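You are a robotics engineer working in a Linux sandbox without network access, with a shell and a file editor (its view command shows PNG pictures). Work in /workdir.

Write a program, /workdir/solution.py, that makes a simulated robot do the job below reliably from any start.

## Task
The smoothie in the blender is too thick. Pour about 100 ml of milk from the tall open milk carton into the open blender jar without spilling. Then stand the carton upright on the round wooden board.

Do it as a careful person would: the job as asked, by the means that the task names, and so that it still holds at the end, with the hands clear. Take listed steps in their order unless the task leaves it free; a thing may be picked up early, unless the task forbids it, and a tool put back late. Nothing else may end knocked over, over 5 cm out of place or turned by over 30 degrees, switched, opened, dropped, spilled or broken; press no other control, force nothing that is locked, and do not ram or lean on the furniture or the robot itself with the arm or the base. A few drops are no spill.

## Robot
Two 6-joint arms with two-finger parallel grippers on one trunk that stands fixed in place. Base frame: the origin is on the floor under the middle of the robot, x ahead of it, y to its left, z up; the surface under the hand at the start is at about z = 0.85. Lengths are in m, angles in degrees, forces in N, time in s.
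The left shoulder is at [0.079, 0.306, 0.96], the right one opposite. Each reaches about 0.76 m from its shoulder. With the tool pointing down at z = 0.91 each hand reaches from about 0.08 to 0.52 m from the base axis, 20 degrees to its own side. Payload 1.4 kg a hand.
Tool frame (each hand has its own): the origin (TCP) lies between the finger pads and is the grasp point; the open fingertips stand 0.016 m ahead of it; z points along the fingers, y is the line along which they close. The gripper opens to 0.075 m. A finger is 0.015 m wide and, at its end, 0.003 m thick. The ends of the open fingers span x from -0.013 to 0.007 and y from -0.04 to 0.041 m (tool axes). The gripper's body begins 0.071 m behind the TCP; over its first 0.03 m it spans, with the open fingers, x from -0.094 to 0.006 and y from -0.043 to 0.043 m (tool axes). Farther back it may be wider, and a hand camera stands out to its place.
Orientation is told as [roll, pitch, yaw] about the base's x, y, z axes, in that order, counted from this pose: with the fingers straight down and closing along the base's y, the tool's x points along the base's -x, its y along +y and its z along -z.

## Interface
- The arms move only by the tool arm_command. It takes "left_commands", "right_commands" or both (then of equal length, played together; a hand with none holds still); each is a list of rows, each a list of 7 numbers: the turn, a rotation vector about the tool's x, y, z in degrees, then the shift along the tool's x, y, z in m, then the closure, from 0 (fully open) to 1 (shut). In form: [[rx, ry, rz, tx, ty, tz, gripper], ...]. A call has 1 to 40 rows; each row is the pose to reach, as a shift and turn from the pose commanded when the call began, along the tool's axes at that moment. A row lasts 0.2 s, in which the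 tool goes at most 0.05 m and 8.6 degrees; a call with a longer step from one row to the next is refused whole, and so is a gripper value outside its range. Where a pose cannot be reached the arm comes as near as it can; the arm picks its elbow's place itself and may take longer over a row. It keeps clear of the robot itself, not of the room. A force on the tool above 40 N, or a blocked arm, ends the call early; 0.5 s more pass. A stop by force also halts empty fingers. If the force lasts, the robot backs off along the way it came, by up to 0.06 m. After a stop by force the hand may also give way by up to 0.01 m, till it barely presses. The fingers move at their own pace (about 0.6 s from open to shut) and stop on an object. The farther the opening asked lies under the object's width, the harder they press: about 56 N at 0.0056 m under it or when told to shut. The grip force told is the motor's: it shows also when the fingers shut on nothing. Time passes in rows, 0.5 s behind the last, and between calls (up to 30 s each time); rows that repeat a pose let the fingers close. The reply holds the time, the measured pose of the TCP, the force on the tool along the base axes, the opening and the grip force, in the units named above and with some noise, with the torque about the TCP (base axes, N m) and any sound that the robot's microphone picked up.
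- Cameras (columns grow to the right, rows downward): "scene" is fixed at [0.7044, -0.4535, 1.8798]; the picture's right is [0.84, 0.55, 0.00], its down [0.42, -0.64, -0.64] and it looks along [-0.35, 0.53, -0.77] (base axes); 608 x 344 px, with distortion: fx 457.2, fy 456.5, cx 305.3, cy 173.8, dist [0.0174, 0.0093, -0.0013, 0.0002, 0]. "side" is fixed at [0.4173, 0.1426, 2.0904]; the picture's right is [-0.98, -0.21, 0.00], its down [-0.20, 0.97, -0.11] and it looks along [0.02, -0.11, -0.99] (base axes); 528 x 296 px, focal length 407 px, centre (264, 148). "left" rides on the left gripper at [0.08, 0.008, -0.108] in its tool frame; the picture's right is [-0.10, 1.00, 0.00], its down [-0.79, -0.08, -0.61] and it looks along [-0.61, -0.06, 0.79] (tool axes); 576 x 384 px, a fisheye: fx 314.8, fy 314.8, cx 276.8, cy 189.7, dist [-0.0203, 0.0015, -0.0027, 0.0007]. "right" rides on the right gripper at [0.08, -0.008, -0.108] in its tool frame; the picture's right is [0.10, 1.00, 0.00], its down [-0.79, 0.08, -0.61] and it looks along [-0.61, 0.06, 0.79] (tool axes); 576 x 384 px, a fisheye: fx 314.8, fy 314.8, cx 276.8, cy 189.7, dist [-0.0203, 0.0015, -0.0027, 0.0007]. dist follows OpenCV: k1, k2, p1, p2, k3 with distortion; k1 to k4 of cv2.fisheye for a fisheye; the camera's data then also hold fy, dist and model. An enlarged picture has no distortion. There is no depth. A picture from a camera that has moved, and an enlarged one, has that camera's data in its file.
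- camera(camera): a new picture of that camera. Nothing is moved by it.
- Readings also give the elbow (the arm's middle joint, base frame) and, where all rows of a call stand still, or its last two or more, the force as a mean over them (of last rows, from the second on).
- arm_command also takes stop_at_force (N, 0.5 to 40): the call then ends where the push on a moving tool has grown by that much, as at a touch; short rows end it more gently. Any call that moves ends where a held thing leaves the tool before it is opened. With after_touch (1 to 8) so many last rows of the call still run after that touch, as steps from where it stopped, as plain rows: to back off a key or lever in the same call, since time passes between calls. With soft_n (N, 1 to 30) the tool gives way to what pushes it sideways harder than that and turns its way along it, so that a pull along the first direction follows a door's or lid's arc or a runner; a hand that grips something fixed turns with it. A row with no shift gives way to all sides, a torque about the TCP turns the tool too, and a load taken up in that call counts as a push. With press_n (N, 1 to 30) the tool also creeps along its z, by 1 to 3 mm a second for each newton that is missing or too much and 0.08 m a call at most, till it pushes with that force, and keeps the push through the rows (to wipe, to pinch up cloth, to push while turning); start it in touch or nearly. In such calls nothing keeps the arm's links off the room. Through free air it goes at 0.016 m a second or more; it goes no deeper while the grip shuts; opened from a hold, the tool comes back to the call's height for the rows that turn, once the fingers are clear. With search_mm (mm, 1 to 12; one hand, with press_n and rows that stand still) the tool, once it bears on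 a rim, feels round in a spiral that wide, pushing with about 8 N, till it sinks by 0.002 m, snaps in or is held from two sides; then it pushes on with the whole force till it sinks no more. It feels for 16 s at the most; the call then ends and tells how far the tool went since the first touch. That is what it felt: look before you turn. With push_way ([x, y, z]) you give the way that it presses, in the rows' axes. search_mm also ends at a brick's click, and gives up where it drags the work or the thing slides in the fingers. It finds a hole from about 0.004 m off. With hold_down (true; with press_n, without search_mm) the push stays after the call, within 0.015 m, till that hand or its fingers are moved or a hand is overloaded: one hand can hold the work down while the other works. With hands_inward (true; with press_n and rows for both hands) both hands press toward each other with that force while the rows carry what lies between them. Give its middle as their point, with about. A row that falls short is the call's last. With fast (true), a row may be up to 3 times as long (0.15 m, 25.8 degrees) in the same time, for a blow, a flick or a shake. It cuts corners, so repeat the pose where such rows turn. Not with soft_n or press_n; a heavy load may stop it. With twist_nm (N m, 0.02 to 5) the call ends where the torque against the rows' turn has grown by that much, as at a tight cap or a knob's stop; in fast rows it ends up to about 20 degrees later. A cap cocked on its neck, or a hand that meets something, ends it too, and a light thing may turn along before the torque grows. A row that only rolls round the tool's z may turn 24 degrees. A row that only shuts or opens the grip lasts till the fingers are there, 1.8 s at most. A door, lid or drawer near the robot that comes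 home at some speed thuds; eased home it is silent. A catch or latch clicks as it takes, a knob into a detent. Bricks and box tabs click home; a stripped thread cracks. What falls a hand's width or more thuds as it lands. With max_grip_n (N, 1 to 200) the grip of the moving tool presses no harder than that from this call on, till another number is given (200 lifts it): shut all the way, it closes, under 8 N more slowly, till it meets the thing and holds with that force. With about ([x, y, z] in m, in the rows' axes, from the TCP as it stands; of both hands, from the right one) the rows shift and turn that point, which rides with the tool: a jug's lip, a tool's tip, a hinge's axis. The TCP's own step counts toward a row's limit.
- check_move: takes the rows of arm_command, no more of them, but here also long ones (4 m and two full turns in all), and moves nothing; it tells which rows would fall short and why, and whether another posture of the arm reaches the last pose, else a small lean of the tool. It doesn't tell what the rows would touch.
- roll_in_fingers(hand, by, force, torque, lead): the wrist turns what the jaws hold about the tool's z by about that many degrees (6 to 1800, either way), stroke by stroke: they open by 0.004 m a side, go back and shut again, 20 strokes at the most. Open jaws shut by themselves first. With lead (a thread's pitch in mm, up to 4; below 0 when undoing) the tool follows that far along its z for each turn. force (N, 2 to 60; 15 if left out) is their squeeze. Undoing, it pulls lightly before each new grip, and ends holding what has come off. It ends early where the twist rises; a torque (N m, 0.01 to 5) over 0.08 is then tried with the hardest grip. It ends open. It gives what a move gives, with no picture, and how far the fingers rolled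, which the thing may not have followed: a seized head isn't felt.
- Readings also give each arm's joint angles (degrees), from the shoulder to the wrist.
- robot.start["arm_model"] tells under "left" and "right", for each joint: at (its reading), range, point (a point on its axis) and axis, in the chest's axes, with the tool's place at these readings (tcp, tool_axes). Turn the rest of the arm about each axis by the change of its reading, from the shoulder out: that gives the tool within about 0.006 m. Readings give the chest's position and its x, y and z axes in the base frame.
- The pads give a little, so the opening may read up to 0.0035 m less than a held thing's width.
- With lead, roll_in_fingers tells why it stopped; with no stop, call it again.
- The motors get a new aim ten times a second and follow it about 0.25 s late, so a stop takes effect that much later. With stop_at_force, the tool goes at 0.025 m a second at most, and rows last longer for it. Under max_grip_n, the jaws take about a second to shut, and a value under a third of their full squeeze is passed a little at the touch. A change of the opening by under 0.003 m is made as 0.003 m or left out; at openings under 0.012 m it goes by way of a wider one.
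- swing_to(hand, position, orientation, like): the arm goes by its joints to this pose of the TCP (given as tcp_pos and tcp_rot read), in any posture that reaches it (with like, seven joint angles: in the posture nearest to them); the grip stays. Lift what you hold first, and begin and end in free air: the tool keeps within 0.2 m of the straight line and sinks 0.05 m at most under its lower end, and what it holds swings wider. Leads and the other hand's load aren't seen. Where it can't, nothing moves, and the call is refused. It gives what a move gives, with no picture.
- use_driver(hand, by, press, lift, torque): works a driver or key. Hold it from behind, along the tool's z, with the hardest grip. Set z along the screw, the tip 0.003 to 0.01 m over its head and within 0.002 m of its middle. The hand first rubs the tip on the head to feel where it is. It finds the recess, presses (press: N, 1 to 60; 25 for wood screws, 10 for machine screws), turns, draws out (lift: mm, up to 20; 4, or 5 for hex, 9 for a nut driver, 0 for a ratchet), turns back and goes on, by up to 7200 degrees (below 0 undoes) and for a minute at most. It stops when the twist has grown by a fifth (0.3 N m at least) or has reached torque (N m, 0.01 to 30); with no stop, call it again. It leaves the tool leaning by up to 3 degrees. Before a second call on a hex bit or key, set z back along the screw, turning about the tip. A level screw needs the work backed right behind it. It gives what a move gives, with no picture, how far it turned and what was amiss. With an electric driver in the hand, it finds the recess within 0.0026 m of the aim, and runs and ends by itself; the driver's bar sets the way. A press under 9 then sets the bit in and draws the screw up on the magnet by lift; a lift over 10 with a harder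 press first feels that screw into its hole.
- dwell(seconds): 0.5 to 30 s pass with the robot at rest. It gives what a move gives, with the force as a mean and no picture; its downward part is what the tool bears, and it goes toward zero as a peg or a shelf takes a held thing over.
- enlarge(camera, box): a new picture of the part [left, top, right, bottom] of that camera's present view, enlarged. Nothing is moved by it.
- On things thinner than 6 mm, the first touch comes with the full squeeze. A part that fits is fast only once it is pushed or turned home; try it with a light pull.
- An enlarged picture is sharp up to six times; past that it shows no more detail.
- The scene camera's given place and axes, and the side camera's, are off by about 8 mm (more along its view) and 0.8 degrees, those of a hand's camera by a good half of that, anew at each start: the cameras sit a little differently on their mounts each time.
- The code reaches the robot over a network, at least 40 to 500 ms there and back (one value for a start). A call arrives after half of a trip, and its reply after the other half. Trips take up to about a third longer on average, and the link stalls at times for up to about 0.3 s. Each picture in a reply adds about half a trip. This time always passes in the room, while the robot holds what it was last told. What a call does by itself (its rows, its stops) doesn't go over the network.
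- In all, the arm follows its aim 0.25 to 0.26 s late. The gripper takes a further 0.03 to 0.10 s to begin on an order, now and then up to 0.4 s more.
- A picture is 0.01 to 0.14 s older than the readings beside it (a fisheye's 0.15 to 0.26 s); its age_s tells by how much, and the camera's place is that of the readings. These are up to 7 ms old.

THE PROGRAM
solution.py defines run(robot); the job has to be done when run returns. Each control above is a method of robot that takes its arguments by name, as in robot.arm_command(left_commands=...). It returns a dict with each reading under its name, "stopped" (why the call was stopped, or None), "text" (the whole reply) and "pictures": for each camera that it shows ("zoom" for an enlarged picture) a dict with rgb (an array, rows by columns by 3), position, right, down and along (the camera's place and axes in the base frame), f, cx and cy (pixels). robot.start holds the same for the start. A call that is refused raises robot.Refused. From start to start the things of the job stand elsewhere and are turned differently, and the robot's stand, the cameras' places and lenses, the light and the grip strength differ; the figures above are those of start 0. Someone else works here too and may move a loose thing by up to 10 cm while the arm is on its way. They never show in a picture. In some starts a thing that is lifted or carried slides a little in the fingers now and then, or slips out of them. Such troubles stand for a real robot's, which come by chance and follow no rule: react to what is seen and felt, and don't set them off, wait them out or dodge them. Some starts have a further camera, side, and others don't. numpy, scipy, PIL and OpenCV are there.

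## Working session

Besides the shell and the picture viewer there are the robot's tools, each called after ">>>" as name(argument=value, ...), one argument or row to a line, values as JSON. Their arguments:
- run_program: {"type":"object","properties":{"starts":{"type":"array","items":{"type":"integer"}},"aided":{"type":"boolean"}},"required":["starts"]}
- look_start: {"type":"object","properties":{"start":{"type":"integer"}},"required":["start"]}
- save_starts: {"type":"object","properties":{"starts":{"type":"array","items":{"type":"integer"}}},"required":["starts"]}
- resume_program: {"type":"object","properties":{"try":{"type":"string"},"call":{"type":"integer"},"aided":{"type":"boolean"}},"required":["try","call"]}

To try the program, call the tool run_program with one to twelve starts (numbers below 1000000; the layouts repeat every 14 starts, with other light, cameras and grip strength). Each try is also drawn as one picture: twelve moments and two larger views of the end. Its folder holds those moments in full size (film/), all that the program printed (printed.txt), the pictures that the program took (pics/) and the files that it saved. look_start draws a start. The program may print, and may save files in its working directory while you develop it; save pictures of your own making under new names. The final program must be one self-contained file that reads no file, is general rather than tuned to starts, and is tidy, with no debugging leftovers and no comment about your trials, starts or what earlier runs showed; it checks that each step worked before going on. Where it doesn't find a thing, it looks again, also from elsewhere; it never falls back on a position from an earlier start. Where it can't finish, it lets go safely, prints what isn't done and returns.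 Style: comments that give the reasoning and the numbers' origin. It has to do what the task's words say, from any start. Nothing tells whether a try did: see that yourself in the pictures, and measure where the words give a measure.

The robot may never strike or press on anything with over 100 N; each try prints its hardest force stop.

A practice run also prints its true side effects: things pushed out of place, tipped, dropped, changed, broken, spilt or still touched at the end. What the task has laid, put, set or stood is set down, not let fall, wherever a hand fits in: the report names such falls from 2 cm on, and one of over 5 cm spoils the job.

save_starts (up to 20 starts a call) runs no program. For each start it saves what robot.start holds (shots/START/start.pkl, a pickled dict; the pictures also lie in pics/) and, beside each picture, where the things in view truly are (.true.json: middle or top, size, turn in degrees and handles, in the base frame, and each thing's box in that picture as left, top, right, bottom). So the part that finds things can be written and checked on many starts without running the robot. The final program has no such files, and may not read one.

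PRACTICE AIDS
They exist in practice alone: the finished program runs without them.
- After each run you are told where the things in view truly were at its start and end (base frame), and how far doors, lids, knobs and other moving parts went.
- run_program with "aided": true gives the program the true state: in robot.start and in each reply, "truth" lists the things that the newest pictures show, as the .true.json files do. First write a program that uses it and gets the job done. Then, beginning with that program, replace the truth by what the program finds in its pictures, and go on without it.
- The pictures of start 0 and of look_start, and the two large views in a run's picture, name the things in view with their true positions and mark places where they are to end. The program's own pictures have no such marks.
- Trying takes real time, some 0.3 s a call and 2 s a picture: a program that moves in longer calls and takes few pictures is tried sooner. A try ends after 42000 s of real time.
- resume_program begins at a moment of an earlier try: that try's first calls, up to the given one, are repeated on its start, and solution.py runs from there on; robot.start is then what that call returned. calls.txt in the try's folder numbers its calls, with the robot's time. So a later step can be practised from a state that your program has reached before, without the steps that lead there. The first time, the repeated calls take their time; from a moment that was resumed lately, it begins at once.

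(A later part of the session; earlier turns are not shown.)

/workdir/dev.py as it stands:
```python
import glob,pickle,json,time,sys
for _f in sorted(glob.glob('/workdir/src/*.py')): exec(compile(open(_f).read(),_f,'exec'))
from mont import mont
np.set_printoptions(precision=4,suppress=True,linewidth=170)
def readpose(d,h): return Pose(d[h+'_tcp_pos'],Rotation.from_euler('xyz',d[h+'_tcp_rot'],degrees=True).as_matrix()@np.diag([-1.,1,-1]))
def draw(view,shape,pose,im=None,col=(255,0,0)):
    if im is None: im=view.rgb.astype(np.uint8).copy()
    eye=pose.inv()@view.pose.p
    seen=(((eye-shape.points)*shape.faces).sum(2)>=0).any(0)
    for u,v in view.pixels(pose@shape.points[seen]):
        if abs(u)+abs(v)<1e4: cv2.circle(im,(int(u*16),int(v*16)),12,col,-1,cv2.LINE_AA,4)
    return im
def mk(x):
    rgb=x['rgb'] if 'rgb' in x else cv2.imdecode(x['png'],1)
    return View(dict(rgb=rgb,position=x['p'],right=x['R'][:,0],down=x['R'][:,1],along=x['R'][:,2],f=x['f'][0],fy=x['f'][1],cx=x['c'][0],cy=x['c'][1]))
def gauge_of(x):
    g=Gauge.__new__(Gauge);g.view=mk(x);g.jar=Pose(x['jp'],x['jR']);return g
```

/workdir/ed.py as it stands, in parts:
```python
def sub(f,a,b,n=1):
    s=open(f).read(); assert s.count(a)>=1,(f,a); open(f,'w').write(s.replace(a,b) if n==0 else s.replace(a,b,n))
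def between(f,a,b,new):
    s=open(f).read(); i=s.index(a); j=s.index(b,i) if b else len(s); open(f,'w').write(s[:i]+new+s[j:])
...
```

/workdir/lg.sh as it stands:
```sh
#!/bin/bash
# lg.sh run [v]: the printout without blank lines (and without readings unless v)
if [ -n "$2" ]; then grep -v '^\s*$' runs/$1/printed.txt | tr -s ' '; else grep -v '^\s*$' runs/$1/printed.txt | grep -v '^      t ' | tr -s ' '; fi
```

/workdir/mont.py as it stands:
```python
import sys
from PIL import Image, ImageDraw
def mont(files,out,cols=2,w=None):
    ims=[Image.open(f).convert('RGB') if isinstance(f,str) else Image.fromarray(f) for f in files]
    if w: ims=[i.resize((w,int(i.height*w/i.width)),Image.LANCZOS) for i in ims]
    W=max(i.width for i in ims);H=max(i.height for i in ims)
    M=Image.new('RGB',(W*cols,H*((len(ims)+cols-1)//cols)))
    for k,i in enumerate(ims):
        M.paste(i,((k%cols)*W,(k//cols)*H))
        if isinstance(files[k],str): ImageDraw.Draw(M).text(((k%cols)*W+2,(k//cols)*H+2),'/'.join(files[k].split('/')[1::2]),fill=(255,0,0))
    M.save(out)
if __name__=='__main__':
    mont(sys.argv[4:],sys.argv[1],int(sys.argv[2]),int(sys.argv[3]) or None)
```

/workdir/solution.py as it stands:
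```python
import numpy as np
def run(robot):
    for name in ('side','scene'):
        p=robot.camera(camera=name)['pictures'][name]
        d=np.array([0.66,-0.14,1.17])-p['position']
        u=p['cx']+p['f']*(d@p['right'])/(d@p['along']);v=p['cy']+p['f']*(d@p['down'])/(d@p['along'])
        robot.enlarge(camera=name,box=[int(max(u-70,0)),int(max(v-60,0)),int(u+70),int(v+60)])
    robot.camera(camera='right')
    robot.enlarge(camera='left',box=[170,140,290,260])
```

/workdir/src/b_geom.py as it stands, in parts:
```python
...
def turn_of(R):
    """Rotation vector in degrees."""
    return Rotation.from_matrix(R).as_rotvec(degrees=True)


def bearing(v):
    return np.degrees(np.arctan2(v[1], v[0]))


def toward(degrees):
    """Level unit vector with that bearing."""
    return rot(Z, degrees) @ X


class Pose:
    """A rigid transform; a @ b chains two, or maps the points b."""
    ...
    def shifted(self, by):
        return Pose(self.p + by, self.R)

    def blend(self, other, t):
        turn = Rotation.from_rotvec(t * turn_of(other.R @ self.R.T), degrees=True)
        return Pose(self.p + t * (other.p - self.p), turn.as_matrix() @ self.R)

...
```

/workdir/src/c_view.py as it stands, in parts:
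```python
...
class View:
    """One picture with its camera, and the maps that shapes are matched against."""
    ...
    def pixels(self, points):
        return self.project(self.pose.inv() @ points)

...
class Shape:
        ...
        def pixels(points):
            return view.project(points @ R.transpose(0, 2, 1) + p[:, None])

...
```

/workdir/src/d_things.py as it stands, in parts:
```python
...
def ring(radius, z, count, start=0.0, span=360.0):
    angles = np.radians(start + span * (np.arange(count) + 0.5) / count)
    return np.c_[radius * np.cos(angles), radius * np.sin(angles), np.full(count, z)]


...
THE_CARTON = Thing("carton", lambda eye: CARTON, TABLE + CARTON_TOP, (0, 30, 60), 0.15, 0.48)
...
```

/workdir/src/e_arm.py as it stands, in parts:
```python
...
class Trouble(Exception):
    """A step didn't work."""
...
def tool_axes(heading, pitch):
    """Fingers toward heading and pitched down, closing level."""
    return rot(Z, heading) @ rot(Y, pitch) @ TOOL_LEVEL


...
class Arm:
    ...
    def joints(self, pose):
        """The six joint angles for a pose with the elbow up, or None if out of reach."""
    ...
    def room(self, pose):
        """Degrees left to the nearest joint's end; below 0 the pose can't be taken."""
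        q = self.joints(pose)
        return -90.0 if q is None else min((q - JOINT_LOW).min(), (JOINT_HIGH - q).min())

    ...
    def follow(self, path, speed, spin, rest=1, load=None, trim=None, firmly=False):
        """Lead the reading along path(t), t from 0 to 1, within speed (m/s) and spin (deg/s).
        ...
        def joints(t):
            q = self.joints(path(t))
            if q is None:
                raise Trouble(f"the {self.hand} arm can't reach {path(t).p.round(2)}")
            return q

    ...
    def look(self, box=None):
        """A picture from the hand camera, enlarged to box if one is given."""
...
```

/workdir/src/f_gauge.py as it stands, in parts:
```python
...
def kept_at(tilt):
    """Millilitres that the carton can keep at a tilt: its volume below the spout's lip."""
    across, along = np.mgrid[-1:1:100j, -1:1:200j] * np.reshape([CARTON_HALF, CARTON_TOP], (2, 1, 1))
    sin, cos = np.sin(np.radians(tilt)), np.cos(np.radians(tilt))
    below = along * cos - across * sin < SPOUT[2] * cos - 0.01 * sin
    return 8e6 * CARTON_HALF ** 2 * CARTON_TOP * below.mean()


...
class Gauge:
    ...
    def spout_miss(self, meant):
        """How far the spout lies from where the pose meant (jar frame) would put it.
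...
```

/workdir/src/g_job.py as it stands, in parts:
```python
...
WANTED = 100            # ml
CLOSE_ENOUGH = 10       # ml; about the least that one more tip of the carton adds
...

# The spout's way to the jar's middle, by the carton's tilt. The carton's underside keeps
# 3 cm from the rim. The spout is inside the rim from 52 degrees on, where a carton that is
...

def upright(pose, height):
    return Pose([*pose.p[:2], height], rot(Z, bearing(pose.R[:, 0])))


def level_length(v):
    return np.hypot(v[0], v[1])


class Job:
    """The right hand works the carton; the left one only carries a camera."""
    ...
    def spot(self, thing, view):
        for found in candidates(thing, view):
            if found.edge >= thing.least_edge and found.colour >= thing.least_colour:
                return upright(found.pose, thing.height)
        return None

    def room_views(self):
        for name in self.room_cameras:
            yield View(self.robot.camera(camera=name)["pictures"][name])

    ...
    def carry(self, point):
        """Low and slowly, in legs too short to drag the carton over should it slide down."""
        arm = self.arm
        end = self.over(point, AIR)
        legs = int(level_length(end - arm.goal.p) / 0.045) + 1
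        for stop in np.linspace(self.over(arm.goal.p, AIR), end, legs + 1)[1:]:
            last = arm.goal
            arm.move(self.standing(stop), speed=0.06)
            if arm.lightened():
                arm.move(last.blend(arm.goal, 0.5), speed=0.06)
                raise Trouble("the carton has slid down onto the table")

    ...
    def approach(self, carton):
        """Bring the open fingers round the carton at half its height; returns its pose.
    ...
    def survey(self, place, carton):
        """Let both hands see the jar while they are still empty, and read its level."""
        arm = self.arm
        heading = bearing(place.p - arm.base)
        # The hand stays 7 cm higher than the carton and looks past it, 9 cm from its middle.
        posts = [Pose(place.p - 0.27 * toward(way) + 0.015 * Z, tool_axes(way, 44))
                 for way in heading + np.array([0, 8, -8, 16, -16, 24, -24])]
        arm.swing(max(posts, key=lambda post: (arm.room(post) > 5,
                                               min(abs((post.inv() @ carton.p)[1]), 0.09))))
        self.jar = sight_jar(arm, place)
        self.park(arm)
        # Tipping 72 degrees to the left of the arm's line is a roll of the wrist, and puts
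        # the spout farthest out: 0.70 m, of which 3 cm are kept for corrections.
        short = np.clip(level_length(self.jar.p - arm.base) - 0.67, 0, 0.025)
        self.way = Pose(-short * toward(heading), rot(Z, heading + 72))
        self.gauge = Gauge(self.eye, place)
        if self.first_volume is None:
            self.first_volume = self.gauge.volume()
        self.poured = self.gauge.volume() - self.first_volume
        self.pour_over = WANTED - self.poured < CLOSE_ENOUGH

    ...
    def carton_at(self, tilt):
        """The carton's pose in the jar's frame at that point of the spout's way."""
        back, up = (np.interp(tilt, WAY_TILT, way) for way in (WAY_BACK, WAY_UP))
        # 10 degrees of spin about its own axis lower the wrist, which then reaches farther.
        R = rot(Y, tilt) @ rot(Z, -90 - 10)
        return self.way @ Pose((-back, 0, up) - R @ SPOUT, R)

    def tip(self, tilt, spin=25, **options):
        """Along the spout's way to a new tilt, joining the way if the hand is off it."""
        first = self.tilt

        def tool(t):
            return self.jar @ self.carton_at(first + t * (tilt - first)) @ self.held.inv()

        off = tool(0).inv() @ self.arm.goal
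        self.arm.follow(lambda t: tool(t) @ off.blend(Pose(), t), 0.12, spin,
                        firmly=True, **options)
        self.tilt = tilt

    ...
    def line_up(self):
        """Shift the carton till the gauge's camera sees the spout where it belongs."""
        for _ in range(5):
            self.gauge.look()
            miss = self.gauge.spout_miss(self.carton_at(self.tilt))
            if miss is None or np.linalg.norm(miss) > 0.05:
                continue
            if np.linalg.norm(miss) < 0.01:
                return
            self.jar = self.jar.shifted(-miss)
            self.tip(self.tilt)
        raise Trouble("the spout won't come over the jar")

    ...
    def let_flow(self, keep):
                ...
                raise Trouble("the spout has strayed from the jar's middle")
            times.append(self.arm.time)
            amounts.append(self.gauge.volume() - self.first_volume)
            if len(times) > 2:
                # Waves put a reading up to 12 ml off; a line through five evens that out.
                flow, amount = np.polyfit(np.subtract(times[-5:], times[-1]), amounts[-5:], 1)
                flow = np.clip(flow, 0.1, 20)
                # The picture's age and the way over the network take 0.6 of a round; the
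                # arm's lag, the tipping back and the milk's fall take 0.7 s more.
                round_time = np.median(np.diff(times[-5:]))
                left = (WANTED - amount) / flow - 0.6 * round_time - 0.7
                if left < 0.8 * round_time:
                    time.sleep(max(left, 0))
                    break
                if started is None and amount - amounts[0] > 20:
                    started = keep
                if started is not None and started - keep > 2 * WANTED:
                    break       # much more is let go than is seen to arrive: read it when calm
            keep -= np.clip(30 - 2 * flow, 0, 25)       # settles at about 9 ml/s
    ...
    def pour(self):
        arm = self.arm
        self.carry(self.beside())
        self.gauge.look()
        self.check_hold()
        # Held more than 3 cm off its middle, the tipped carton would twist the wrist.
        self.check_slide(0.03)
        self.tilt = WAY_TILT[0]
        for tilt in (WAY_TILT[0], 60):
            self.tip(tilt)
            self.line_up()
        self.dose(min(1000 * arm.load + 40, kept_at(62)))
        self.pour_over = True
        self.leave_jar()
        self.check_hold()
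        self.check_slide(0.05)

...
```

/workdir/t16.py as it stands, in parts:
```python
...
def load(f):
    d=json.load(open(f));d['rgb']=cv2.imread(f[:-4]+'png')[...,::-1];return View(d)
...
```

```bash
cd /workdir && export OMP_NUM_THREADS=1; cat > hull.py <<'E'
exec(open('dev.py').read())
def V(n):
    d=json.load(open(f'runs/023_start36/pics/{n}.json'));d['rgb']=cv2.imread(f'runs/023_start36/pics/{n}.png')[...,::-1];return View(d)
side=V('077_zoom');scene=V('079_zoom');left=V('081_zoom')
head=bearing(np.array([.687-.06,.22]))+72
R=rot(Z,head)@rot(Y,70)@rot(Z,-100)
C=Pose([.684,-.188,1.212],R)
f=fit(CARTON,side,C,0.012,5,0.5,draws=20000);print(f.edge,f.colour,f.pose.p,turn_of(R.T@f.pose.R))
f2=fit(CARTON,scene,Pose(C.p,f.pose.R),0.012,2,0.5,draws=20000);print(f2.edge,f2.colour,f2.pose.p,turn_of(R.T@f2.pose.R))
r=pickle.load(open('runs/022_start36/rec.pkl','rb'));x=[x for x in r if abs(x['t']-89.6)<.1][0];g=gauge_of(x)
gu=g.jar@Pose(C.p-[.687,-.08,1.162],f.pose.R)
f3=fit(CARTON,g.view,gu,0.008,2,0.5,draws=20000);print(f3.edge,f3.colour,(g.jar.inv()@f3.pose).p,C.p-[.687,-.08,1.162])
tool=Pose([-.0055,-.001,0],rot(Y,1.2)@tool_axes(0,12))
H=np.array([[5,36.5,16],[5,42,-13],[5,67,-55],[5,67,-68],[-88,67,-68],[-88,67,-58],[5,67,-55]])/1e3
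ims=[]
for v,p in((side,f.pose),(scene,f2.pose),(left,f3.pose)):
    im=draw(v,CARTON,p,(255*(v.rgb/255)**.7).astype(np.uint8).copy())
    for s in(1,-1):cv2.polylines(im,[v.pixels(p@tool@(H*[1,s,1])).round().astype(np.int32)],False,(255,255,0) if s>0 else (0,255,255),1,cv2.LINE_AA)
    ims.append(im)
ims[0]=ims[0][:,130:400];ims[1]=ims[1][60:300,170:400];ims[2]=ims[2][::-1,::-1]
cv2.imwrite('pics/m2.png',np.hstack([cv2.resize(i,(int(i.shape[1]*560/i.shape[0]),560),interpolation=cv2.INTER_CUBIC) for i in ims])[...,::-1])
E
python3 hull.py
```

```text
0.4861662983894348 1.0 [ 0.695  -0.1933  1.1733] [-9.9626 -0.0012 -8.7476]
0.48503872752189636 0.9583423403091729 [ 0.6961 -0.1844  1.1859] [ 0.3689 -0.6138 -1.5413]
0.3269437253475189 0.6553034789394587 [ 0.0071 -0.1296  0.0686] [-0.003 -0.108  0.05 ]
```

View /workdir/pics/m2.png

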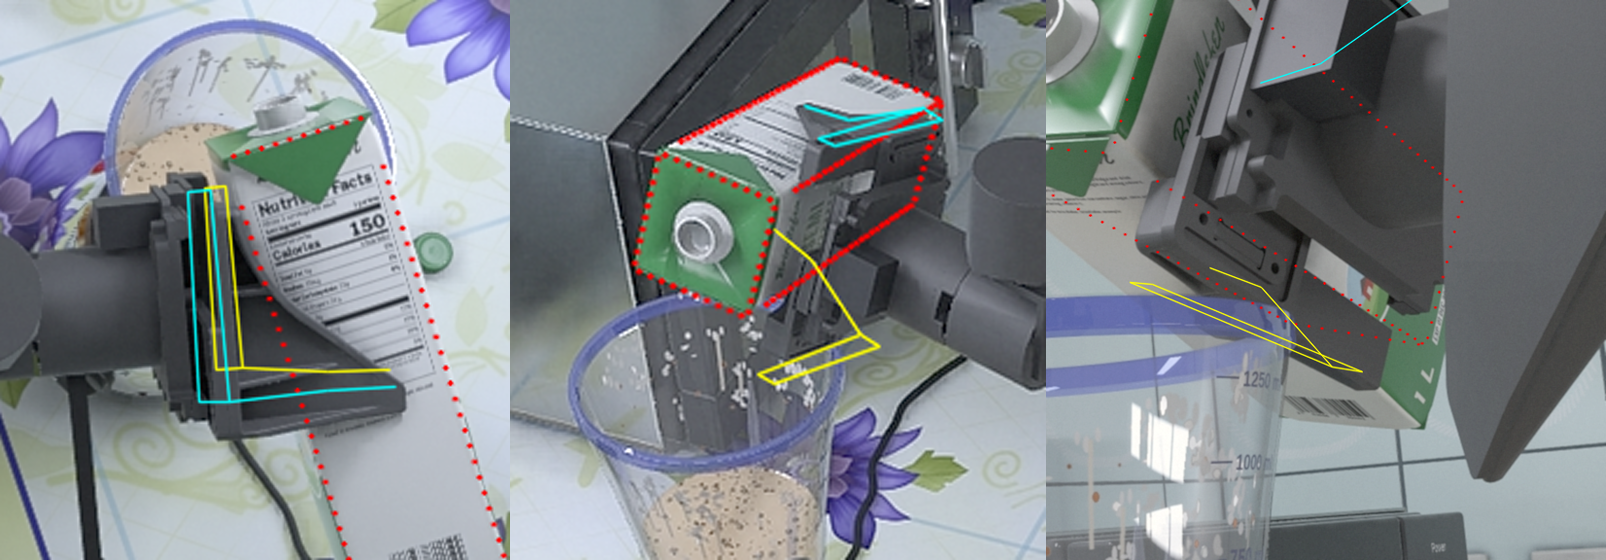

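```bash
cd /workdir && export OMP_NUM_THREADS=1; cat sp.py; cat > clr.py <<'E'
exec(open('dev.py').read())
import re
JARS={}
def jar_of(s):
    for t in json.load(open(glob.glob(f'shots/{s%14}/pics/*scene.true.json')[0])):
        if t['name']=='blender jar':return np.r_[t['centre'][:2],1.162]
EDGE=np.vstack([np.linspace([5,y,z],[-88,y,z],30) for y in(-62,62) for z in(-56,-68)])/1e3
RIM=ring(0.069,0,200)
def clear(C,dz=0):
    P=C@Pose([-.005,0,dz],tool_axes(0,13))@EDGE
    r=np.hypot(P[:,0],P[:,1]);d=np.where(P[:,2]>0,np.hypot(np.maximum(r-.07,0),P[:,2]),np.maximum(r-.07,P[:,2]))
    return d.min()*1e3
if __name__=='__main__':
  for f in sorted(sum([glob.glob(f'runs/{r}*/printed.txt') for r in sys.argv[1:]],[])):
    s=int(re.search(r'start(\d+)',f).group(1));J=jar_of(s);head=bearing(J-[.06,-.3,0]);out=[];hz=None;last=0
    for l in open(f):
        if l.startswith('= held') and not out:hz=re.findall(r'-?[\d.]+',l)[2]
        m=re.search(r' right .*TRUE \[([^\]]*)\] (\d+)',l)
        if m and int(m.group(2))>=max(55,last+6):
            c=np.array([float(x) for x in m.group(1).split(',')])-J;t=last=int(m.group(2))
            C=Pose(rot(Z,-head-72)@c,rot(Y,t)@rot(Z,-100));sp=C@SPOUT*1e3
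            out.append('T%d b%.0f l%.0f u%.0f c%.0f |'%(t,-sp[0],sp[1],sp[2],clear(C)))
    print(f.split('/')[1],hz,*out)
E
python3 clr.py 013 014 019 022
```

```text
import re,sys,numpy as np
J={0:(.637,.07),4:(.637,.02),6:(.637,.02),7:(.637,.07),8:(.687,-.08),9:(.687,-.08)}
for run in sys.argv[1:]:
    j=np.array(J.get(int(run.split('start')[1])%14,(.637,-.03)));az=np.arctan2(j[1]+.3,j[0]-.06)+np.radians(72);d=np.array([np.cos(az),np.sin(az)]);e=np.array([-d[1],d[0]])
    for l in open(f'runs/{run}/printed.txt'):
        m=re.match(r'\s+t (\S+) right .*TRUE (\[.*?\]) (\d+)',l)
        if m:c=np.array(eval(m[2]));t=np.radians(int(m[3]))
        if l.startswith('DRY') or l.startswith('> let_flow'):
            s=c[:2]+.1165*np.sin(t)*d-j
            print(run,'tilt %.0f back %.0f short %.0f up %.0f'%(np.degrees(t),-s@d*1e3,s@e*1e3,(c[2]+.1165*np.cos(t)-1.162)*1e3),l.strip()[:18])Traceback (most recent call last):
  File "/workdir/clr.py", line 15, in <module>
    s=int(re.search(r'start(\d+)',f).group(1));J=jar_of(s);head=bearing(J-[.06,-.3,0]);out=[];hz=None;last=0
                                                 ~~~~~~^^^
  File "/workdir/clr.py", line 6, in jar_of
    if t['name']=='blender jar':return np.r_[t['centre'][:2],1.162]
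       ~^^^^^^^^
TypeError: string indices must be integers, not 'str'
```

```bash
cd /workdir && export OMP_NUM_THREADS=1; python3 - <<'E'
s=open('clr.py').read()
a=s.index("    for t in json");b=s.index("EDGE=")
s=s[:a]+"    return np.r_[{0:(.637,.07),4:(.637,.02),6:(.637,.02),7:(.637,.07),8:(.687,-.08),9:(.687,-.08)}.get(s%14,(.637,-.03)),1.162]\n"+s[b:]
s=s.replace("rot(Y,t)@rot(Z,-100));sp","rot(Y,t)@rot(Z,-100))@Pose((0,0,-.0055));sp")
open('clr.py','w').write(s)
E
python3 clr.py 013 014 019 022
```

```text
013_start1 2.441 T60 b35 l3 u93 c1 |
013_start10 24.378 T58 b31 l3 u117 c15 |
013_start13 -10.564 T58 b15 l-3 u103 c-3 |
013_start2 -1.386 T59 b21 l-1 u99 c-2 |
013_start5 -16.066 T59 b34 l1 u98 c2 |
013_start6 -0.778 T61 b12 l8 u97 c-2 |
013_start8 2.71 T58 b23 l15 u119 c18 |
013_start9 4.777 T59 b13 l-0 u103 c-2 |
014_start21 5.879 T59 b32 l24 u121 c29 |
014_start24 -10.9 T63 b42 l8 u127 c37 |
014_start25 -7.687 T64 b26 l7 u111 c18 |
014_start26 29.98 T57 b11 l7 u124 c13 |
014_start28 -6.854 T58 b23 l13 u98 c1 |
014_start31 -4.205 T58 b16 l10 u101 c-1 |
014_start36 16.304
019_start24 4.651 T61 b36 l-4 u112 c16 |
019_start36 -1.545 T59 b22 l8 u103 c3 |
019_start6 -9.035 T60 b16 l13 u103 c4 |
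022_start24 14.46 T60 b38 l8 u115 c22 | T76 b27 l8 u88 c10 | T82 b24 l7 u75 c1 |
022_start25 -1.457 T65 b24 l-3 u96 c2 | T82 b16 l-2 u72 c-4 | T88 b12 l-4 u63 c-9 |
022_start3 -8.83 T57 b13 l12 u104 c0 | T69 b0 l14 u92 c0 | T75 b-4 l14 u84 c-1 | T81 b-9 l15 u77 c-2 |
022_start36 12.337 T58 b9 l11 u110 c3 | T64 b2 l5 u95 c-4 | T70 b-2 l6 u90 c-2 | T76 b-7 l6 u82 c-4 |
022_start5 -1.671 T59 b14 l5 u105 c1 | T70 b7 l6 u88 c-2 | T76 b3 l6 u81 c-2 | T82 b-1 l6 u74 c-3 |
022_start6 -8.68 T61 b17 l9 u99 c1 | T67 b12 l8 u91 c-1 | T73 b8 l8 u82 c-3 | T79 b4 l9 u76 c-3 |
```

```bash
cd /workdir && export OMP_NUM_THREADS=1; for r in 014_start21 014_start28 013_start8 013_start9 019_start36 019_start6 022_start24 022_start3; do echo $r $(./lg.sh $r v | sed -n '/> line_up/,/> leave_jar/p' | grep ' right ' | sed -n '1p;$p' | sed 's/.* q //; s/ F .*//'); done; cat > way.py <<'E'
exec(open('clr.py').read().split("if __name__")[0])
a=Arm.__new__(Arm);a.sign=1;a.base=np.array([.06,-.3,.96])
def C(t,spin,back,up,short=0):
    R=rot(Y,t)@rot(Z,-90-spin);return Pose(np.array([-back,0,up])-R@SPOUT-short*toward(-72),R)
def worst(c):return min(clear(c.shifted([dx,dy,0]),dz) for dx in(-.012,0,.012) for dy in(-.008,.008) for dz in(0,.02))
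for spin in(10,5,0,-5):
    print('spin',spin)
    for t,b in zip(WAY_TILT,WAY_BACK):
        up=.04
        while worst(C(t,spin,b,up))<10:up+=.001
        o=[]
        for J in((.637,.07),(.687,-.08),(.637,-.03)):
            J=np.r_[J,1.162];h=bearing(J-a.base);sh=np.clip(level_length(J-a.base)-.67,0,.025)
            T=Pose(J,rot(Z,h+72))@C(t,spin,b,up,sh)@Pose([-.005,0,0],tool_axes(0,13));q=a.joints(T)
            o.append(None if q is None else (int(q[2]),int((q-.85*a.sag(q))[2]),int(q[5])))
        print('  ',t,b,'up %.3f'%up,'c %.0f'%clear(C(t,spin,b,up)),o)
E
python3 way.py
```

```text
014_start21 [ 26.2 38.1 51.5 7.4 121.5 -38.4] [ 33.8 43.3 39.5 7. 130.2 -55.5]
014_start28 [ 25.8 37.8 56.5 -1.4 117.1 -44.8] [ 32.8 43.1 48.1 -2.8 124.3 -61.7]
013_start8 [ 12.5 29.1 72.9 -13.9 116.5 -43.6] [ 19.8 31.7 66.1 -15.2 123. -60.6]
013_start9 [ 12.7 31.7 64.9 -7.4 116.6 -41.7] [ 20. 35.9 58.4 -9.4 123.6 -58.6]
019_start36 [ 11.8 27.7 66.3 0.2 115.6 -41.9] [ 19.5 32. 58.9 -1.8 123.1 -58.5]
019_start6 [ 21. 38.2 53.6 8.9 118.7 -41.2] [ 28.2 45.1 40.2 10.7 126.5 -57.1]
022_start24 [ 18.8 31.2 52.3 17.8 122.6 -36. ] [ 28. 33.8 54.5 -2.8 134.2 -69.9]
022_start3 [ 26.2 30.2 69.2 -12. 126.7 -60.7] [ 26.2 29.7 74.3 -23.3 125.5 -81.9]
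spin 10
   45 0.1 up 0.090 c 21 [(63, 60, -43), (66, 63, -43), (76, 73, -43)]
   52 0.055 up 0.117 c 19 [(50, 47, -50), (53, 51, -50), (66, 63, -50)]
   60 0.02 up 0.124 c 18 [(42, 39, -59), (46, 43, -59), (60, 58, -59)]
   75 0.008 up 0.101 c 15 [(50, 48, -77), (54, 51, -77), (67, 64, -77)]
   90 0.008 up 0.083 c 12 [(56, 53, -93), (59, 56, -93), (71, 68, -93)]
   105 0.008 up 0.078 c 16 [(56, 53, -109), (58, 56, -109), (70, 68, -109)]
spin 5
   45 0.1 up 0.083 c 20 [(62, 60, -42), (65, 62, -42), (75, 73, -42)]
   52 0.055 up 0.110 c 19 [(49, 46, -49), (52, 49, -49), (65, 62, -49)]
   60 0.02 up 0.117 c 18 [(39, 36, -58), (43, 40, -58), (58, 56, -58)]
   75 0.008 up 0.096 c 14 [(47, 44, -75), (50, 47, -75), (63, 61, -75)]
   90 0.008 up 0.078 c 11 [(52, 50, -91), (55, 53, -91), (68, 65, -91)]
   105 0.008 up 0.074 c 15 [(51, 49, -108), (54, 52, -108), (67, 64, -108)]
spin 0
   45 0.1 up 0.076 c 20 [(61, 58, -42), (64, 61, -42), (74, 71, -42)]
   52 0.055 up 0.102 c 19 [(46, 44, -49), (50, 47, -49), (63, 60, -49)]
   60 0.02 up 0.109 c 18 [(34, 32, -57), (39, 37, -57), (56, 53, -57)]
   75 0.008 up 0.091 c 15 [(40, 38, -73), (44, 42, -73), (59, 57, -73)]
   90 0.008 up 0.073 c 11 [(47, 44, -89), (50, 47, -89), (63, 61, -89)]
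   105 0.008 up 0.070 c 16 [(45, 42, -106), (48, 46, -106), (62, 60, -106)]
spin -5
   45 0.1 up 0.069 c 21 [(59, 56, -43), (61, 59, -43), (72, 69, -43)]
   52 0.055 up 0.095 c 20 [(42, 40, -48), (46, 43, -48), (60, 57, -49)]
   60 0.02 up 0.102 c 18 [(25, 22, -56), (32, 30, -56), (52, 49, -56)]
   75 0.008 up 0.085 c 14 [(31, 28, -71), (36, 34, -71), (54, 51, -71)]
   90 0.008 up 0.069 c 11 [(37, 35, -88), (42, 39, -88), (57, 55, -88)]
   105 0.008 up 0.066 c 16 [(35, 32, -104), (40, 37, -104), (56, 53, -104)]
```

```bash
cd /workdir && export OMP_NUM_THREADS=1; cp -r src src_bak2; cat ed.py; cat > way2.py <<'E'
exec(open('way.py').read().split("for spin")[0])
WT=(45, 52, 60, 70, 80, 90, 105);WB=(.10,.06,.038,.012,.008,.008,.008);WU=(.105,.117,.120,.108,.095,.085,.078)
for t in (45,48,52,56,60,63,66,70,75,80,85,90,97,104):
    b,up=np.interp(t,WT,WB),np.interp(t,WT,WU);o=[]
    for J in((.637,.07),(.687,-.08),(.637,.02),(.637,-.03)):
        J=np.r_[J,1.162];h=bearing(J-a.base)
        T=Pose(J,rot(Z,h+72))@C(t,10,b,up)@Pose([-.005,0,0],tool_axes(0,13));m=-.03
        while a.joints(T.shifted(m*toward(h))) is not None:m+=.001
        o.append(round(m*1e3))
    print(t,'%.3f %.3f'%(b,up),'c %.0f worst %.0f'%(clear(C(t,10,b,up)),worst(C(t,10,b,up))),'reach',o,'kept %.0f'%kept_at(t))
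E
python3 way2.py; for s in 36 25 6 24 5 3; do ./lg.sh 022_start$s | grep -E '> let_flow'; done
```

```text
def sub(f,a,b,n=1):
    s=open(f).read(); assert s.count(a)>=1,(f,a); open(f,'w').write(s.replace(a,b) if n==0 else s.replace(a,b,n))
def between(f,a,b,new):
    s=open(f).read(); i=s.index(a); j=s.index(b,i) if b else len(s); open(f,'w').write(s[:i]+new+s[j:])
A='src/e_arm.py';G='src/f_gauge.py';J='src/g_job.py';V='src/c_view.py';T='src/d_things.py'
45 0.100 0.105 c 31 worst 21 reach [32, 53, 58, 80] kept 904
48 0.083 0.110 c 26 worst 17 reach [26, 47, 52, 75] kept 898
52 0.060 0.117 c 22 worst 13 reach [18, 39, 43, 66] kept 889
56 0.049 0.118 c 22 worst 14 reach [15, 36, 40, 63] kept 877
60 0.038 0.120 c 23 worst 16 reach [12, 33, 37, 60] kept 863
63 0.030 0.116 c 21 worst 14 reach [12, 33, 38, 61] kept 850
66 0.022 0.113 c 18 worst 12 reach [13, 34, 38, 61] kept 833
70 0.012 0.108 c 16 worst 10 reach [13, 34, 39, 61] kept 804
75 0.010 0.102 c 16 worst 11 reach [16, 37, 42, 65] kept 747
80 0.008 0.095 c 15 worst 11 reach [20, 41, 45, 68] kept 633
85 0.008 0.090 c 15 worst 12 reach [22, 43, 48, 71] kept 479
90 0.008 0.085 c 14 worst 13 reach [24, 45, 50, 73] kept 328
97 0.008 0.082 c 15 worst 12 reach [25, 46, 50, 73] kept 121
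104 0.008 0.078 c 16 worst 11 reach [25, 46, 50, 73] kept 53
> let_flow 854.3
> let_flow 711.9
> let_flow 854.3
> let_flow 739.0
> let_flow 793.2
> let_flow 779.8
```

```bash
cd /workdir && export OMP_NUM_THREADS=1; python3 - <<'E'
from ed import *
between(J,"# The spout's way to the jar's middle","\n\ndef upright",'''# The spout's way to the jar's middle, by the carton's tilt. The lower finger's base runs
# 7 cm under the carton's axis, nearly up to its top, and keeps 15 mm from the rim. The
# spout is inside the rim from 52 degrees on, where a carton that is 95 % full starts to
# run, and then goes on to the middle, because slow milk creeps back along the carton
# before it drips.
WAY_TILT = (45, 52, 60, 70, 80, 90, 105)
WAY_BACK = (0.10, 0.06, 0.038, 0.012, 0.008, 0.008, 0.008)
WAY_UP = (0.105, 0.117, 0.12, 0.108, 0.095, 0.085, 0.078)
''')
between(J,"        # Tipping 72 degrees","        self.gauge = Gauge","")
sub(J,'''    def tip(self, tilt, spin=25, **options):
        """Along the spout's way to a new tilt, joining the way if the hand is off it."""
        first = self.tilt

        def tool(t):
            return self.jar @ self.carton_at(first + t * (tilt - first)) @ self.held.inv()

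        off = tool(0).inv() @ self.arm.goal
        self.arm.follow(lambda t: tool(t) @ off.blend(Pose(), t), 0.12, spin,
                        firmly=True, **options)
''','''    def tool_at(self, tilt):
        return self.jar @ self.carton_at(tilt) @ self.held.inv()

    def lay_way(self):
        """End the spout's way as near the jar's middle as the arm reaches with 6 mm to spare.

        Tipping 72 degrees to the left of the arm's line is a roll of the wrist, and puts
        the spout farthest out."""
        heading = bearing(self.jar.p - self.arm.base)
        for short in np.linspace(0, 0.03, 7):
            self.way = Pose(-short * toward(heading), rot(Z, heading + 72))
            if all(self.arm.room(self.tool_at(tilt).shifted(0.006 * toward(heading))) > 0
                   for tilt in WAY_TILT[:-1]):
                return
        raise Trouble("the jar is out of reach")

    def tip(self, tilt, spin=25, **options):
        """Along the spout's way to a new tilt, joining the way if the hand is off it."""
        first = self.tilt
        off = self.tool_at(first).inv() @ self.arm.goal
        self.arm.follow(lambda t: self.tool_at(first + t * (tilt - first)) @ off.blend(Pose(), t),
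                        0.12, spin, firmly=True, **options)
''')
sub(J,'''            self.jar = self.jar.shifted(-miss)
''','''            self.jar = self.jar.shifted(-miss)
            self.lay_way()
''')
sub(J,'''        self.tilt = WAY_TILT[0]
        for tilt in''','''        self.lay_way()
        self.tilt = WAY_TILT[0]
        for tilt in''')
sub(J,'''        self.dose(min(1000 * arm.load + 40, kept_at(62)))''','''        # The weight hints where the milk will start; 120 ml allow for the wrist's error.
        self.dose(min(1000 * arm.load + 120, kept_at(62)))''')
sub(J,'''                # arm's lag, the tipping back and the milk's fall take 0.7 s more.
''','''                # arm's lag, the tipping back and the milk's fall take 0.7 s more. The aim
                # is a little low: too little can be made up for, too much can't.
''')
sub(J,"left = (WANTED - amount) / flow","left = (WANTED - CLOSE_ENOUGH / 2 - amount) / flow")
E
cat src/*.py dbg.py dry.py > solution.py; cat > dry.py <<'E'
def dose(self,keep):
    print('DRY keep',keep)
    for t in (64,68):
        self.tip(t);self.gauge.look();self.gauge.spout_miss(self.carton_at(self.tilt))
Job.dose=dose
E
cat src/*.py dbg.py dry.py > solution.py; python3 -c "import solution"
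```

```text
(no output)
```

>>> run_program(
  starts=[21],
  aided=true,
)

```text
start 21: the program ran to its end; ended at 197 s after 134 calls; force stops 0; side effects: none; picture: runs/024_start21/film.png
truly, at the start (base frame, m): milk carton middle [0.396, -0.162, 0.966], turned 85.0 degrees; blender jar middle [0.637, 0.07, 1.068], turned -90.0 degrees; round wooden board middle [0.41, 0.25, 0.865], turned -90.0 degrees; blender cord middle [0.648, -0.482, 0.863]; tall glass middle [0.59, 0.48, 0.918], turned -90.0 degrees; plastic milk jug middle [0.611, 0.355, 0.925], turned 120.0 degrees; blender speed dial middle [0.567, 0.021, 0.89], turned to 0.0 degrees (shut 0.0, open 100.0); top drawer middle [0.508, 0.65, 0.728], slid to 0.0 (shut 0.0, open 0.475); spoon middle [0.62, 0.58, 0.859], turned 4.0 degrees; microwave door middle [0.801, -0.331, 0.984], turned to 0.0 degrees (shut 0.0, open 100.0); right cupboard door middle [0.309, -0.249, 0.481], turned to 0.0 degrees (shut 0.0, open 108.0); tall glass middle [0.71, 0.45, 0.918], turned -90.0 degrees; blender base middle [0.638, 0.069, 0.919], turned -90.0 degrees
truly, at the end (base frame, m): milk carton middle [0.426, 0.259, 0.996], turned 149.0 degrees; blender jar middle [0.637, 0.07, 1.068], turned -90.0 degrees; round wooden board middle [0.41, 0.25, 0.865], turned -90.0 degrees
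truly, parts that move: blender speed dial turns from 0 (shut) to 100 (open) degrees: 0 at the start, 0 to 0 on the way, 0 at the end; top drawer slides from 0 (shut) to 475 (open) mm: 0 at the start, 0 to 0 on the way, 0 at the end; microwave door turns from 0 (shut) to 100 (open) degrees: 0 at the start, 0 to 0 on the way, 0 at the end; right cupboard door turns from 0 (shut) to 108 (open) degrees: 0 at the start, 0 to 0 on the way, 0 at the end; pulse button slides from 0 (shut) to 3 (open) mm: -0 at the start, -0 to -0 on the way, -0 at the end; food processor dial turns from 0 (shut) to 60 (open) degrees: 0 at the start, 0 to 0 on the way, 0 at the end; microwave turntable turns from 0 (shut) to 90 (open) degrees: 0 at the start, 0 to 0 on the way, 0 at the end
```

```bash
cd /workdir; export OMP_NUM_THREADS=1; sed -i 's/last+6/last+4/' clr.py; python3 clr.py 024; ./lg.sh 024_start21 v | sed -n '/> check_slide/,/> leave_jar/p' | grep -E ' right |spout_miss \[|Trouble|> tip|held' | sed 's/ F .*TRUE//' | cut -c1-140 | head -40
```

```text
024_start21 9.206 T60 b46 l7 u114 c24 | T64 b34 l6 u105 c15 | T68 b24 l7 u103 c14 |
= held [-2.332 -1.197 11.301] [0.025 6.919 0.313]
Trouble: the jar is out of reach.
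= held [-1.702 -0.669 9.206] [-0.084 3.588 0.455]
> tip 45
 t 131.6 right [ 0.668 -0.116 1.194] q [ 26.3 38. 48.5 7.8 119. -39.8] [0.676, -0.112, 1.184] 44
= spout_miss [ 0.011 0.006 -0.002] t 131.6
> tip 45
 t 133.2 right [ 0.667 -0.116 1.189] q [ 26.4 37.8 49.2 8.1 119.1 -40. ] [0.675, -0.112, 1.179] 45
= spout_miss [ 0.004 -0. -0.007] t 133.2
> tip 60
 t 135.6 right [ 0.657 -0.077 1.23 ] q [ 32. 45.2 33.9 10. 125.6 -56.8] [0.667, -0.074, 1.218] 60
= spout_miss [ 0.004 -0.001 -0.007] t 135.6
> tip 64
 t 137.5 right [ 0.656 -0.069 1.227] q [ 32.9 45.1 36.1 7. 126.4 -61.4] [0.666, -0.066, 1.216] 64
= spout_miss [ 0.006 -0.001 -0.012] t 137.5
> tip 68
 t 139.3 right [ 0.654 -0.063 1.232] q [ 33.8 45.2 37.4 3.5 127.2 -66.4] [0.664, -0.059, 1.221] 68
= spout_miss [ 0.005 -0.001 -0.009] t 139.3
= held [-0.721 -0.554 16.977] [-0.007 2.894 0.511]
 t 155.7 right [ 0.419 -0.093 1.02 ] q [ 29.5 -13.4 140.8 -24.8 89.2 1.4] [0.421, -0.096, 1.002] 3
 t 157.8 right [ 0.421 -0.053 1.022] q [ 33.9 -8.3 136.7 -26.3 89.2 1.5] [0.422, -0.056, 1.001] 3
 t 159.8 right [ 0.42 -0.014 1.022] q [ 38.1 -2.9 132.1 -26.9 89.3 1.6] [0.422, -0.017, 0.999] 3
 t 161.9 right [0.42 0.026 1.022] q [ 41.8 2.7 126.7 -27.5 89.4 1.6] [0.422, 0.022, 0.999] 3
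 t 164.0 right [0.422 0.067 1.026] q [ 45. 8.4 119.8 -27.1 89.4 1.6] [0.425, 0.063, 1.003] 2
= held [ 0.305 -0.188 17.605] [-0.182 3.222 0.514]
 t 166.6 right [0.424 0.069 1.064] q [ 45. 6.5 111.6 -15.3 89.2 1.6] [0.426, 0.066, 1.039] 4
 t 171.3 right [0.421 0.26 1.081] q [57.1 39.1 63.4 -1.5 89.8 1.6] [0.425, 0.256, 1.045] 3
 t 173.0 right [0.42 0.26 1.079] q [57.1 39.1 64. -2.1 89.8 1.6] [0.425, 0.256, 1.042] 3
 t 174.3 right [0.42 0.26 1.066] q [57.1 39.3 66.1 -3.9 89.9 1.6] [0.424, 0.256, 1.03] 3
 t 175.6 right [0.42 0.261 1.058] q [57.1 39.4 68.1 -6.3 89.9 1.6] [0.424, 0.256, 1.021] 3
 t 176.9 right [0.421 0.262 1.047] q [57.1 40. 69.6 -8.3 89.9 1.6] [0.425, 0.257, 1.01] 3
 t 178.3 right [0.421 0.262 1.036] q [ 57.2 40.4 71.3 -10.3 89.9 1.6] [0.425, 0.257, 1.0] 3
 t 179.6 right [0.421 0.263 1.034] q [ 57.2 40.4 72.8 -12.9 89.9 1.6] [0.425, 0.258, 0.997] 2
 t 180.8 right [0.422 0.264 1.033] q [ 57.2 40.5 74.1 -15.8 89.9 1.6] [0.426, 0.26, 0.997] 1
 t 183.7 right [0.422 0.262 1.029] q [57. 41.1 70.8 -9.6 89.6 1.7] [0.426, 0.259, 0.996] 0
 t 185.8 right [0.421 0.263 1.031] q [57.1 41.1 70.5 -9.4 89.4 1.4] [0.426, 0.259, 0.996] 0
 t 188.9 right [0.388 0.21 1.028] q [ 57. 27.1 92.5 -16.4 89.2 1.4] [0.426, 0.259, 0.996] 0
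 t 191.5 right [0.342 0.137 1.114] q [56.9 28.1 49. 54.5 89. -0.4] [0.426, 0.259, 0.996] 0
 t 196.6 right [ 0.24 -0.266 1.151] q [ 10.8 -26.9 86.1 85.4 90.3 0.2] [0.426, 0.259, 0.996] 0
```

```bash
cd /workdir && export OMP_NUM_THREADS=1; python3 - <<'E'
from ed import *
sub(J,"for short in np.linspace(0, 0.03, 7):","for short in np.arange(0, 0.06, 0.004):")
sub(J,'''        # The weight hints where''','''        if level_length(self.way.p) > 0.03:     # half the jar's radius
            raise Trouble("held like this, the spout doesn't reach far enough over the jar")
        # The weight hints where''')
sub(J,'''        arm = self.arm
        carton = self.approach(place)
''','''        arm = self.arm
        # It may have been moved since it was found.
        sightings = (self.spot(THE_CARTON, view) for view in self.room_views())
        carton = self.approach(next(filter(None, sightings), place))
''')
E
cat > wrong.py <<'E'
_ap=Job.approach;N=[0]
def ap(self,c):
    N[0]+=1
    if N[0]==1:
        rng=np.random.default_rng(int(abs(c.p[0])*1e5));d=toward(rng.uniform(0,360))*rng.uniform(.05,.1);print('WRONG',d);c=c.shifted(d)
    return _ap(self,c)
Job.approach=ap
E
cat src/*.py dbg.py dry.py wrong.py > solution.py; python3 -c "import solution"
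```

```text
(no output)
```

>>> run_program(
  starts=[21,7,4,12],
  aided=true,
)

```text
start 21: the program ran to its end; ended at 159 s after 107 calls; force stops 0; side effects: none; picture: runs/025_start21/film.png
truly, at the start (base frame, m): milk carton middle [0.396, -0.162, 0.966], turned 85.0 degrees; blender jar middle [0.637, 0.07, 1.068], turned -90.0 degrees; round wooden board middle [0.41, 0.25, 0.865], turned -90.0 degrees; blender cord middle [0.648, -0.482, 0.863]; tall glass middle [0.59, 0.48, 0.918], turned -90.0 degrees; plastic milk jug middle [0.611, 0.355, 0.925], turned 120.0 degrees; blender speed dial middle [0.567, 0.021, 0.89], turned to 0.0 degrees (shut 0.0, open 100.0); top drawer middle [0.508, 0.65, 0.728], slid to 0.0 (shut 0.0, open 0.475); spoon middle [0.62, 0.58, 0.859], turned 4.0 degrees; microwave door middle [0.801, -0.331, 0.984], turned to 0.0 degrees (shut 0.0, open 100.0); right cupboard door middle [0.309, -0.249, 0.481], turned to 0.0 degrees (shut 0.0, open 108.0); tall glass middle [0.71, 0.45, 0.918], turned -90.0 degrees; blender base middle [0.638, 0.069, 0.919], turned -90.0 degrees
truly, at the end (base frame, m): milk carton middle [0.425, 0.272, 0.996], turned 150.0 degrees; blender jar middle [0.637, 0.07, 1.068], turned -90.0 degrees; round wooden board middle [0.41, 0.25, 0.865], turned -90.0 degrees
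truly, parts that move: blender speed dial turns from 0 (shut) to 100 (open) degrees: 0 at the start, 0 to 0 on the way, 0 at the end; top drawer slides from 0 (shut) to 475 (open) mm: 0 at the start, 0 to 0 on the way, 0 at the end; microwave door turns from 0 (shut) to 100 (open) degrees: 0 at the start, 0 to 0 on the way, 0 at the end; right cupboard door turns from 0 (shut) to 108 (open) degrees: 0 at the start, 0 to 0 on the way, 0 at the end; pulse button slides from 0 (shut) to 3 (open) mm: -0 at the start, -0 to -0 on the way, -0 at the end; food processor dial turns from 0 (shut) to 60 (open) degrees: 0 at the start, 0 to 0 on the way, 0 at the end

start 7: the program ran to its end; ended at 178 s after 104 calls; force stops 0; side effects: none; picture: runs/025_start7/film.png
truly, at the start (base frame, m): milk carton middle [0.396, -0.162, 0.966], turned 85.0 degrees; blender jar middle [0.637, 0.07, 1.068], turned -90.0 degrees; round wooden board middle [0.41, 0.25, 0.865], turned -90.0 degrees; blender cord middle [0.648, -0.482, 0.863]; tall glass middle [0.59, 0.48, 0.918], turned -90.0 degrees; plastic milk jug middle [0.611, 0.355, 0.925], turned 120.0 degrees; blender speed dial middle [0.567, 0.021, 0.89], turned to 0.0 degrees (shut 0.0, open 100.0); top drawer middle [0.508, 0.65, 0.728], slid to 0.0 (shut 0.0, open 0.475); spoon middle [0.62, 0.58, 0.859], turned 4.0 degrees; microwave door middle [0.801, -0.331, 0.984], turned to 0.0 degrees (shut 0.0, open 100.0); right cupboard door middle [0.309, -0.249, 0.481], turned to 0.0 degrees (shut 0.0, open 108.0); tall glass middle [0.71, 0.45, 0.918], turned -90.0 degrees; blender base middle [0.638, 0.069, 0.919], turned -90.0 degrees
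truly, at the end (base frame, m): milk carton middle [0.394, 0.262, 0.996], turned 151.0 degrees; blender jar middle [0.637, 0.07, 1.068], turned -90.0 degrees; round wooden board middle [0.41, 0.25, 0.865], turned -90.0 degrees
truly, parts that move: blender speed dial turns from 0 (shut) to 100 (open) degrees: 0 at the start, 0 to 0 on the way, 0 at the end; top drawer slides from 0 (shut) to 475 (open) mm: 0 at the start, 0 to 0 on the way, 0 at the end; microwave door turns from 0 (shut) to 100 (open) degrees: 0 at the start, 0 to 0 on the way, 0 at the end; right cupboard door turns from 0 (shut) to 108 (open) degrees: 0 at the start, 0 to 0 on the way, 0 at the end; pulse button slides from 0 (shut) to 3 (open) mm: -0 at the start, -0 to -0 on the way, -0 at the end; food processor dial turns from 0 (shut) to 60 (open) degrees: 0 at the start, 0 to 0 on the way, 0 at the end; microwave turntable turns from 0 (shut) to 90 (open) degrees: 0 at the start, 0 to 0 on the way, 0 at the end

start 4: the program ran to its end; ended at 125 s after 90 calls; force stops 0; side effects: none; picture: runs/025_start4/film.png
truly, at the start (base frame, m): milk carton middle [0.369, -0.202, 0.966], turned 4.0 degrees; blender jar middle [0.637, 0.02, 1.068], turned -90.0 degrees; round wooden board middle [0.41, 0.2, 0.865], turned -90.0 degrees; tall glass middle [0.59, 0.43, 0.918], turned -90.0 degrees; plastic milk jug middle [0.611, 0.305, 0.925], turned 120.0 degrees; top drawer middle [0.508, 0.6, 0.728], slid to 0.0 (shut 0.0, open 0.475); spoon middle [0.62, 0.53, 0.859], turned 4.0 degrees; blender speed dial middle [0.567, -0.029, 0.89], turned to 0.0 degrees (shut 0.0, open 100.0); tall glass middle [0.71, 0.4, 0.918], turned -90.0 degrees; blender cord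 middle [0.648, -0.532, 0.863]; second drawer middle [0.508, 0.6, 0.596], slid to 0.0 (shut 0.0, open 0.475); kitchen scale tare button middle [0.577, 0.731, 0.869], slid to -0.0 (shut 0.0, open 0.002); blender base middle [0.638, 0.019, 0.919], turned -90.0 degrees; tall glass middle [0.78, 0.305, 0.918], turned -90.0 degrees; right cupboard door middle [0.309, -0.299, 0.481], turned to 0.0 degrees (shut 0.0, open 108.0); microwave door middle [0.801, -0.381, 0.984], turned to 0.0 degrees (shut 0.0, open 100.0)
truly, at the end (base frame, m): milk carton middle [0.412, 0.214, 0.996], turned 56.0 degrees; blender jar middle [0.637, 0.02, 1.068], turned -90.0 degrees; round wooden board middle [0.41, 0.2, 0.865], turned -90.0 degrees; tall glass middle [0.59, 0.43, 0.918], turned -90.0 degrees
truly, parts that move: top drawer slides from 0 (shut) to 475 (open) mm: 0 at the start, 0 to 0 on the way, 0 at the end; blender speed dial turns from 0 (shut) to 100 (open) degrees: 0 at the start, 0 to 0 on the way, 0 at the end; second drawer slides from 0 (shut) to 475 (open) mm: 0 at the start, 0 to 0 on the way, 0 at the end; kitchen scale tare button slides from 0 (shut) to 2 (open) mm: -0 at the start, -0 to -0 on the way, -0 at the end; right cupboard door turns from 0 (shut) to 108 (open) degrees: 0 at the start, 0 to 0 on the way, 0 at the end; microwave door turns from 0 (shut) to 100 (open) degrees: 0 at the start, 0 to 0 on the way, 0 at the end; pulse button slides from 0 (shut) to 3 (open) mm: -0 at the start, -0 to -0 on the way, -0 at the end; food processor dial turns from 0 (shut) to 60 (open) degrees: 0 at the start, 0 to 0 on the way, 0 at the end

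start 12: the program ran to its end; ended at 127 s after 96 calls; force stops 0; side effects: none; picture: runs/025_start12/film.png
truly, at the start (base frame, m): milk carton middle [0.447, -0.128, 0.966], turned -54.0 degrees; blender jar middle [0.637, -0.03, 1.068], turned -90.0 degrees; round wooden board middle [0.41, 0.15, 0.865], turned -90.0 degrees; blender speed dial middle [0.567, -0.079, 0.89], turned to 0.0 degrees (shut 0.0, open 100.0); tall glass middle [0.59, 0.38, 0.918], turned -90.0 degrees; plastic milk jug middle [0.611, 0.255, 0.925], turned 120.0 degrees; top drawer middle [0.508, 0.55, 0.728], slid to 0.0 (shut 0.0, open 0.475); blender base middle [0.638, -0.031, 0.919], turned -90.0 degrees; blender cord middle [0.648, -0.582, 0.863]; spoon middle [0.62, 0.48, 0.859], turned 4.0 degrees; tall glass middle [0.71, 0.35, 0.918], turned -90.0 degrees; right cupboard door middle [0.309, -0.349, 0.481], turned to 0.0 degrees (shut 0.0, open 108.0); second drawer middle [0.508, 0.55, 0.596], slid to 0.0 (shut 0.0, open 0.475); microwave door middle [0.801, -0.431, 0.984], turned to 0.0 degrees (shut 0.0, open 100.0)
truly, at the end (base frame, m): milk carton middle [0.443, 0.179, 0.996], turned -37.0 degrees; blender jar middle [0.637, -0.03, 1.068], turned -90.0 degrees; round wooden board middle [0.41, 0.15, 0.865], turned -90.0 degrees; tall glass middle [0.59, 0.38, 0.918], turned -90.0 degrees
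truly, parts that move: blender speed dial turns from 0 (shut) to 100 (open) degrees: 0 at the start, 0 to 0 on the way, 0 at the end; top drawer slides from 0 (shut) to 475 (open) mm: 0 at the start, 0 to 0 on the way, 0 at the end; right cupboard door turns from 0 (shut) to 108 (open) degrees: 0 at the start, 0 to 0 on the way, 0 at the end; second drawer slides from 0 (shut) to 475 (open) mm: 0 at the start, 0 to 0 on the way, 0 at the end; microwave door turns from 0 (shut) to 100 (open) degrees: 0 at the start, 0 to 0 on the way, 0 at the end; pulse button slides from 0 (shut) to 3 (open) mm: -0 at the start, -0 to -0 on the way, -0 at the end; food processor dial turns from 0 (shut) to 60 (open) degrees: 0 at the start, 0 to 0 on the way, 0 at the end; microwave turntable turns from 0 (shut) to 90 (open) degrees: 0 at the start, 0 to 0 on the way, 0 at the end
```

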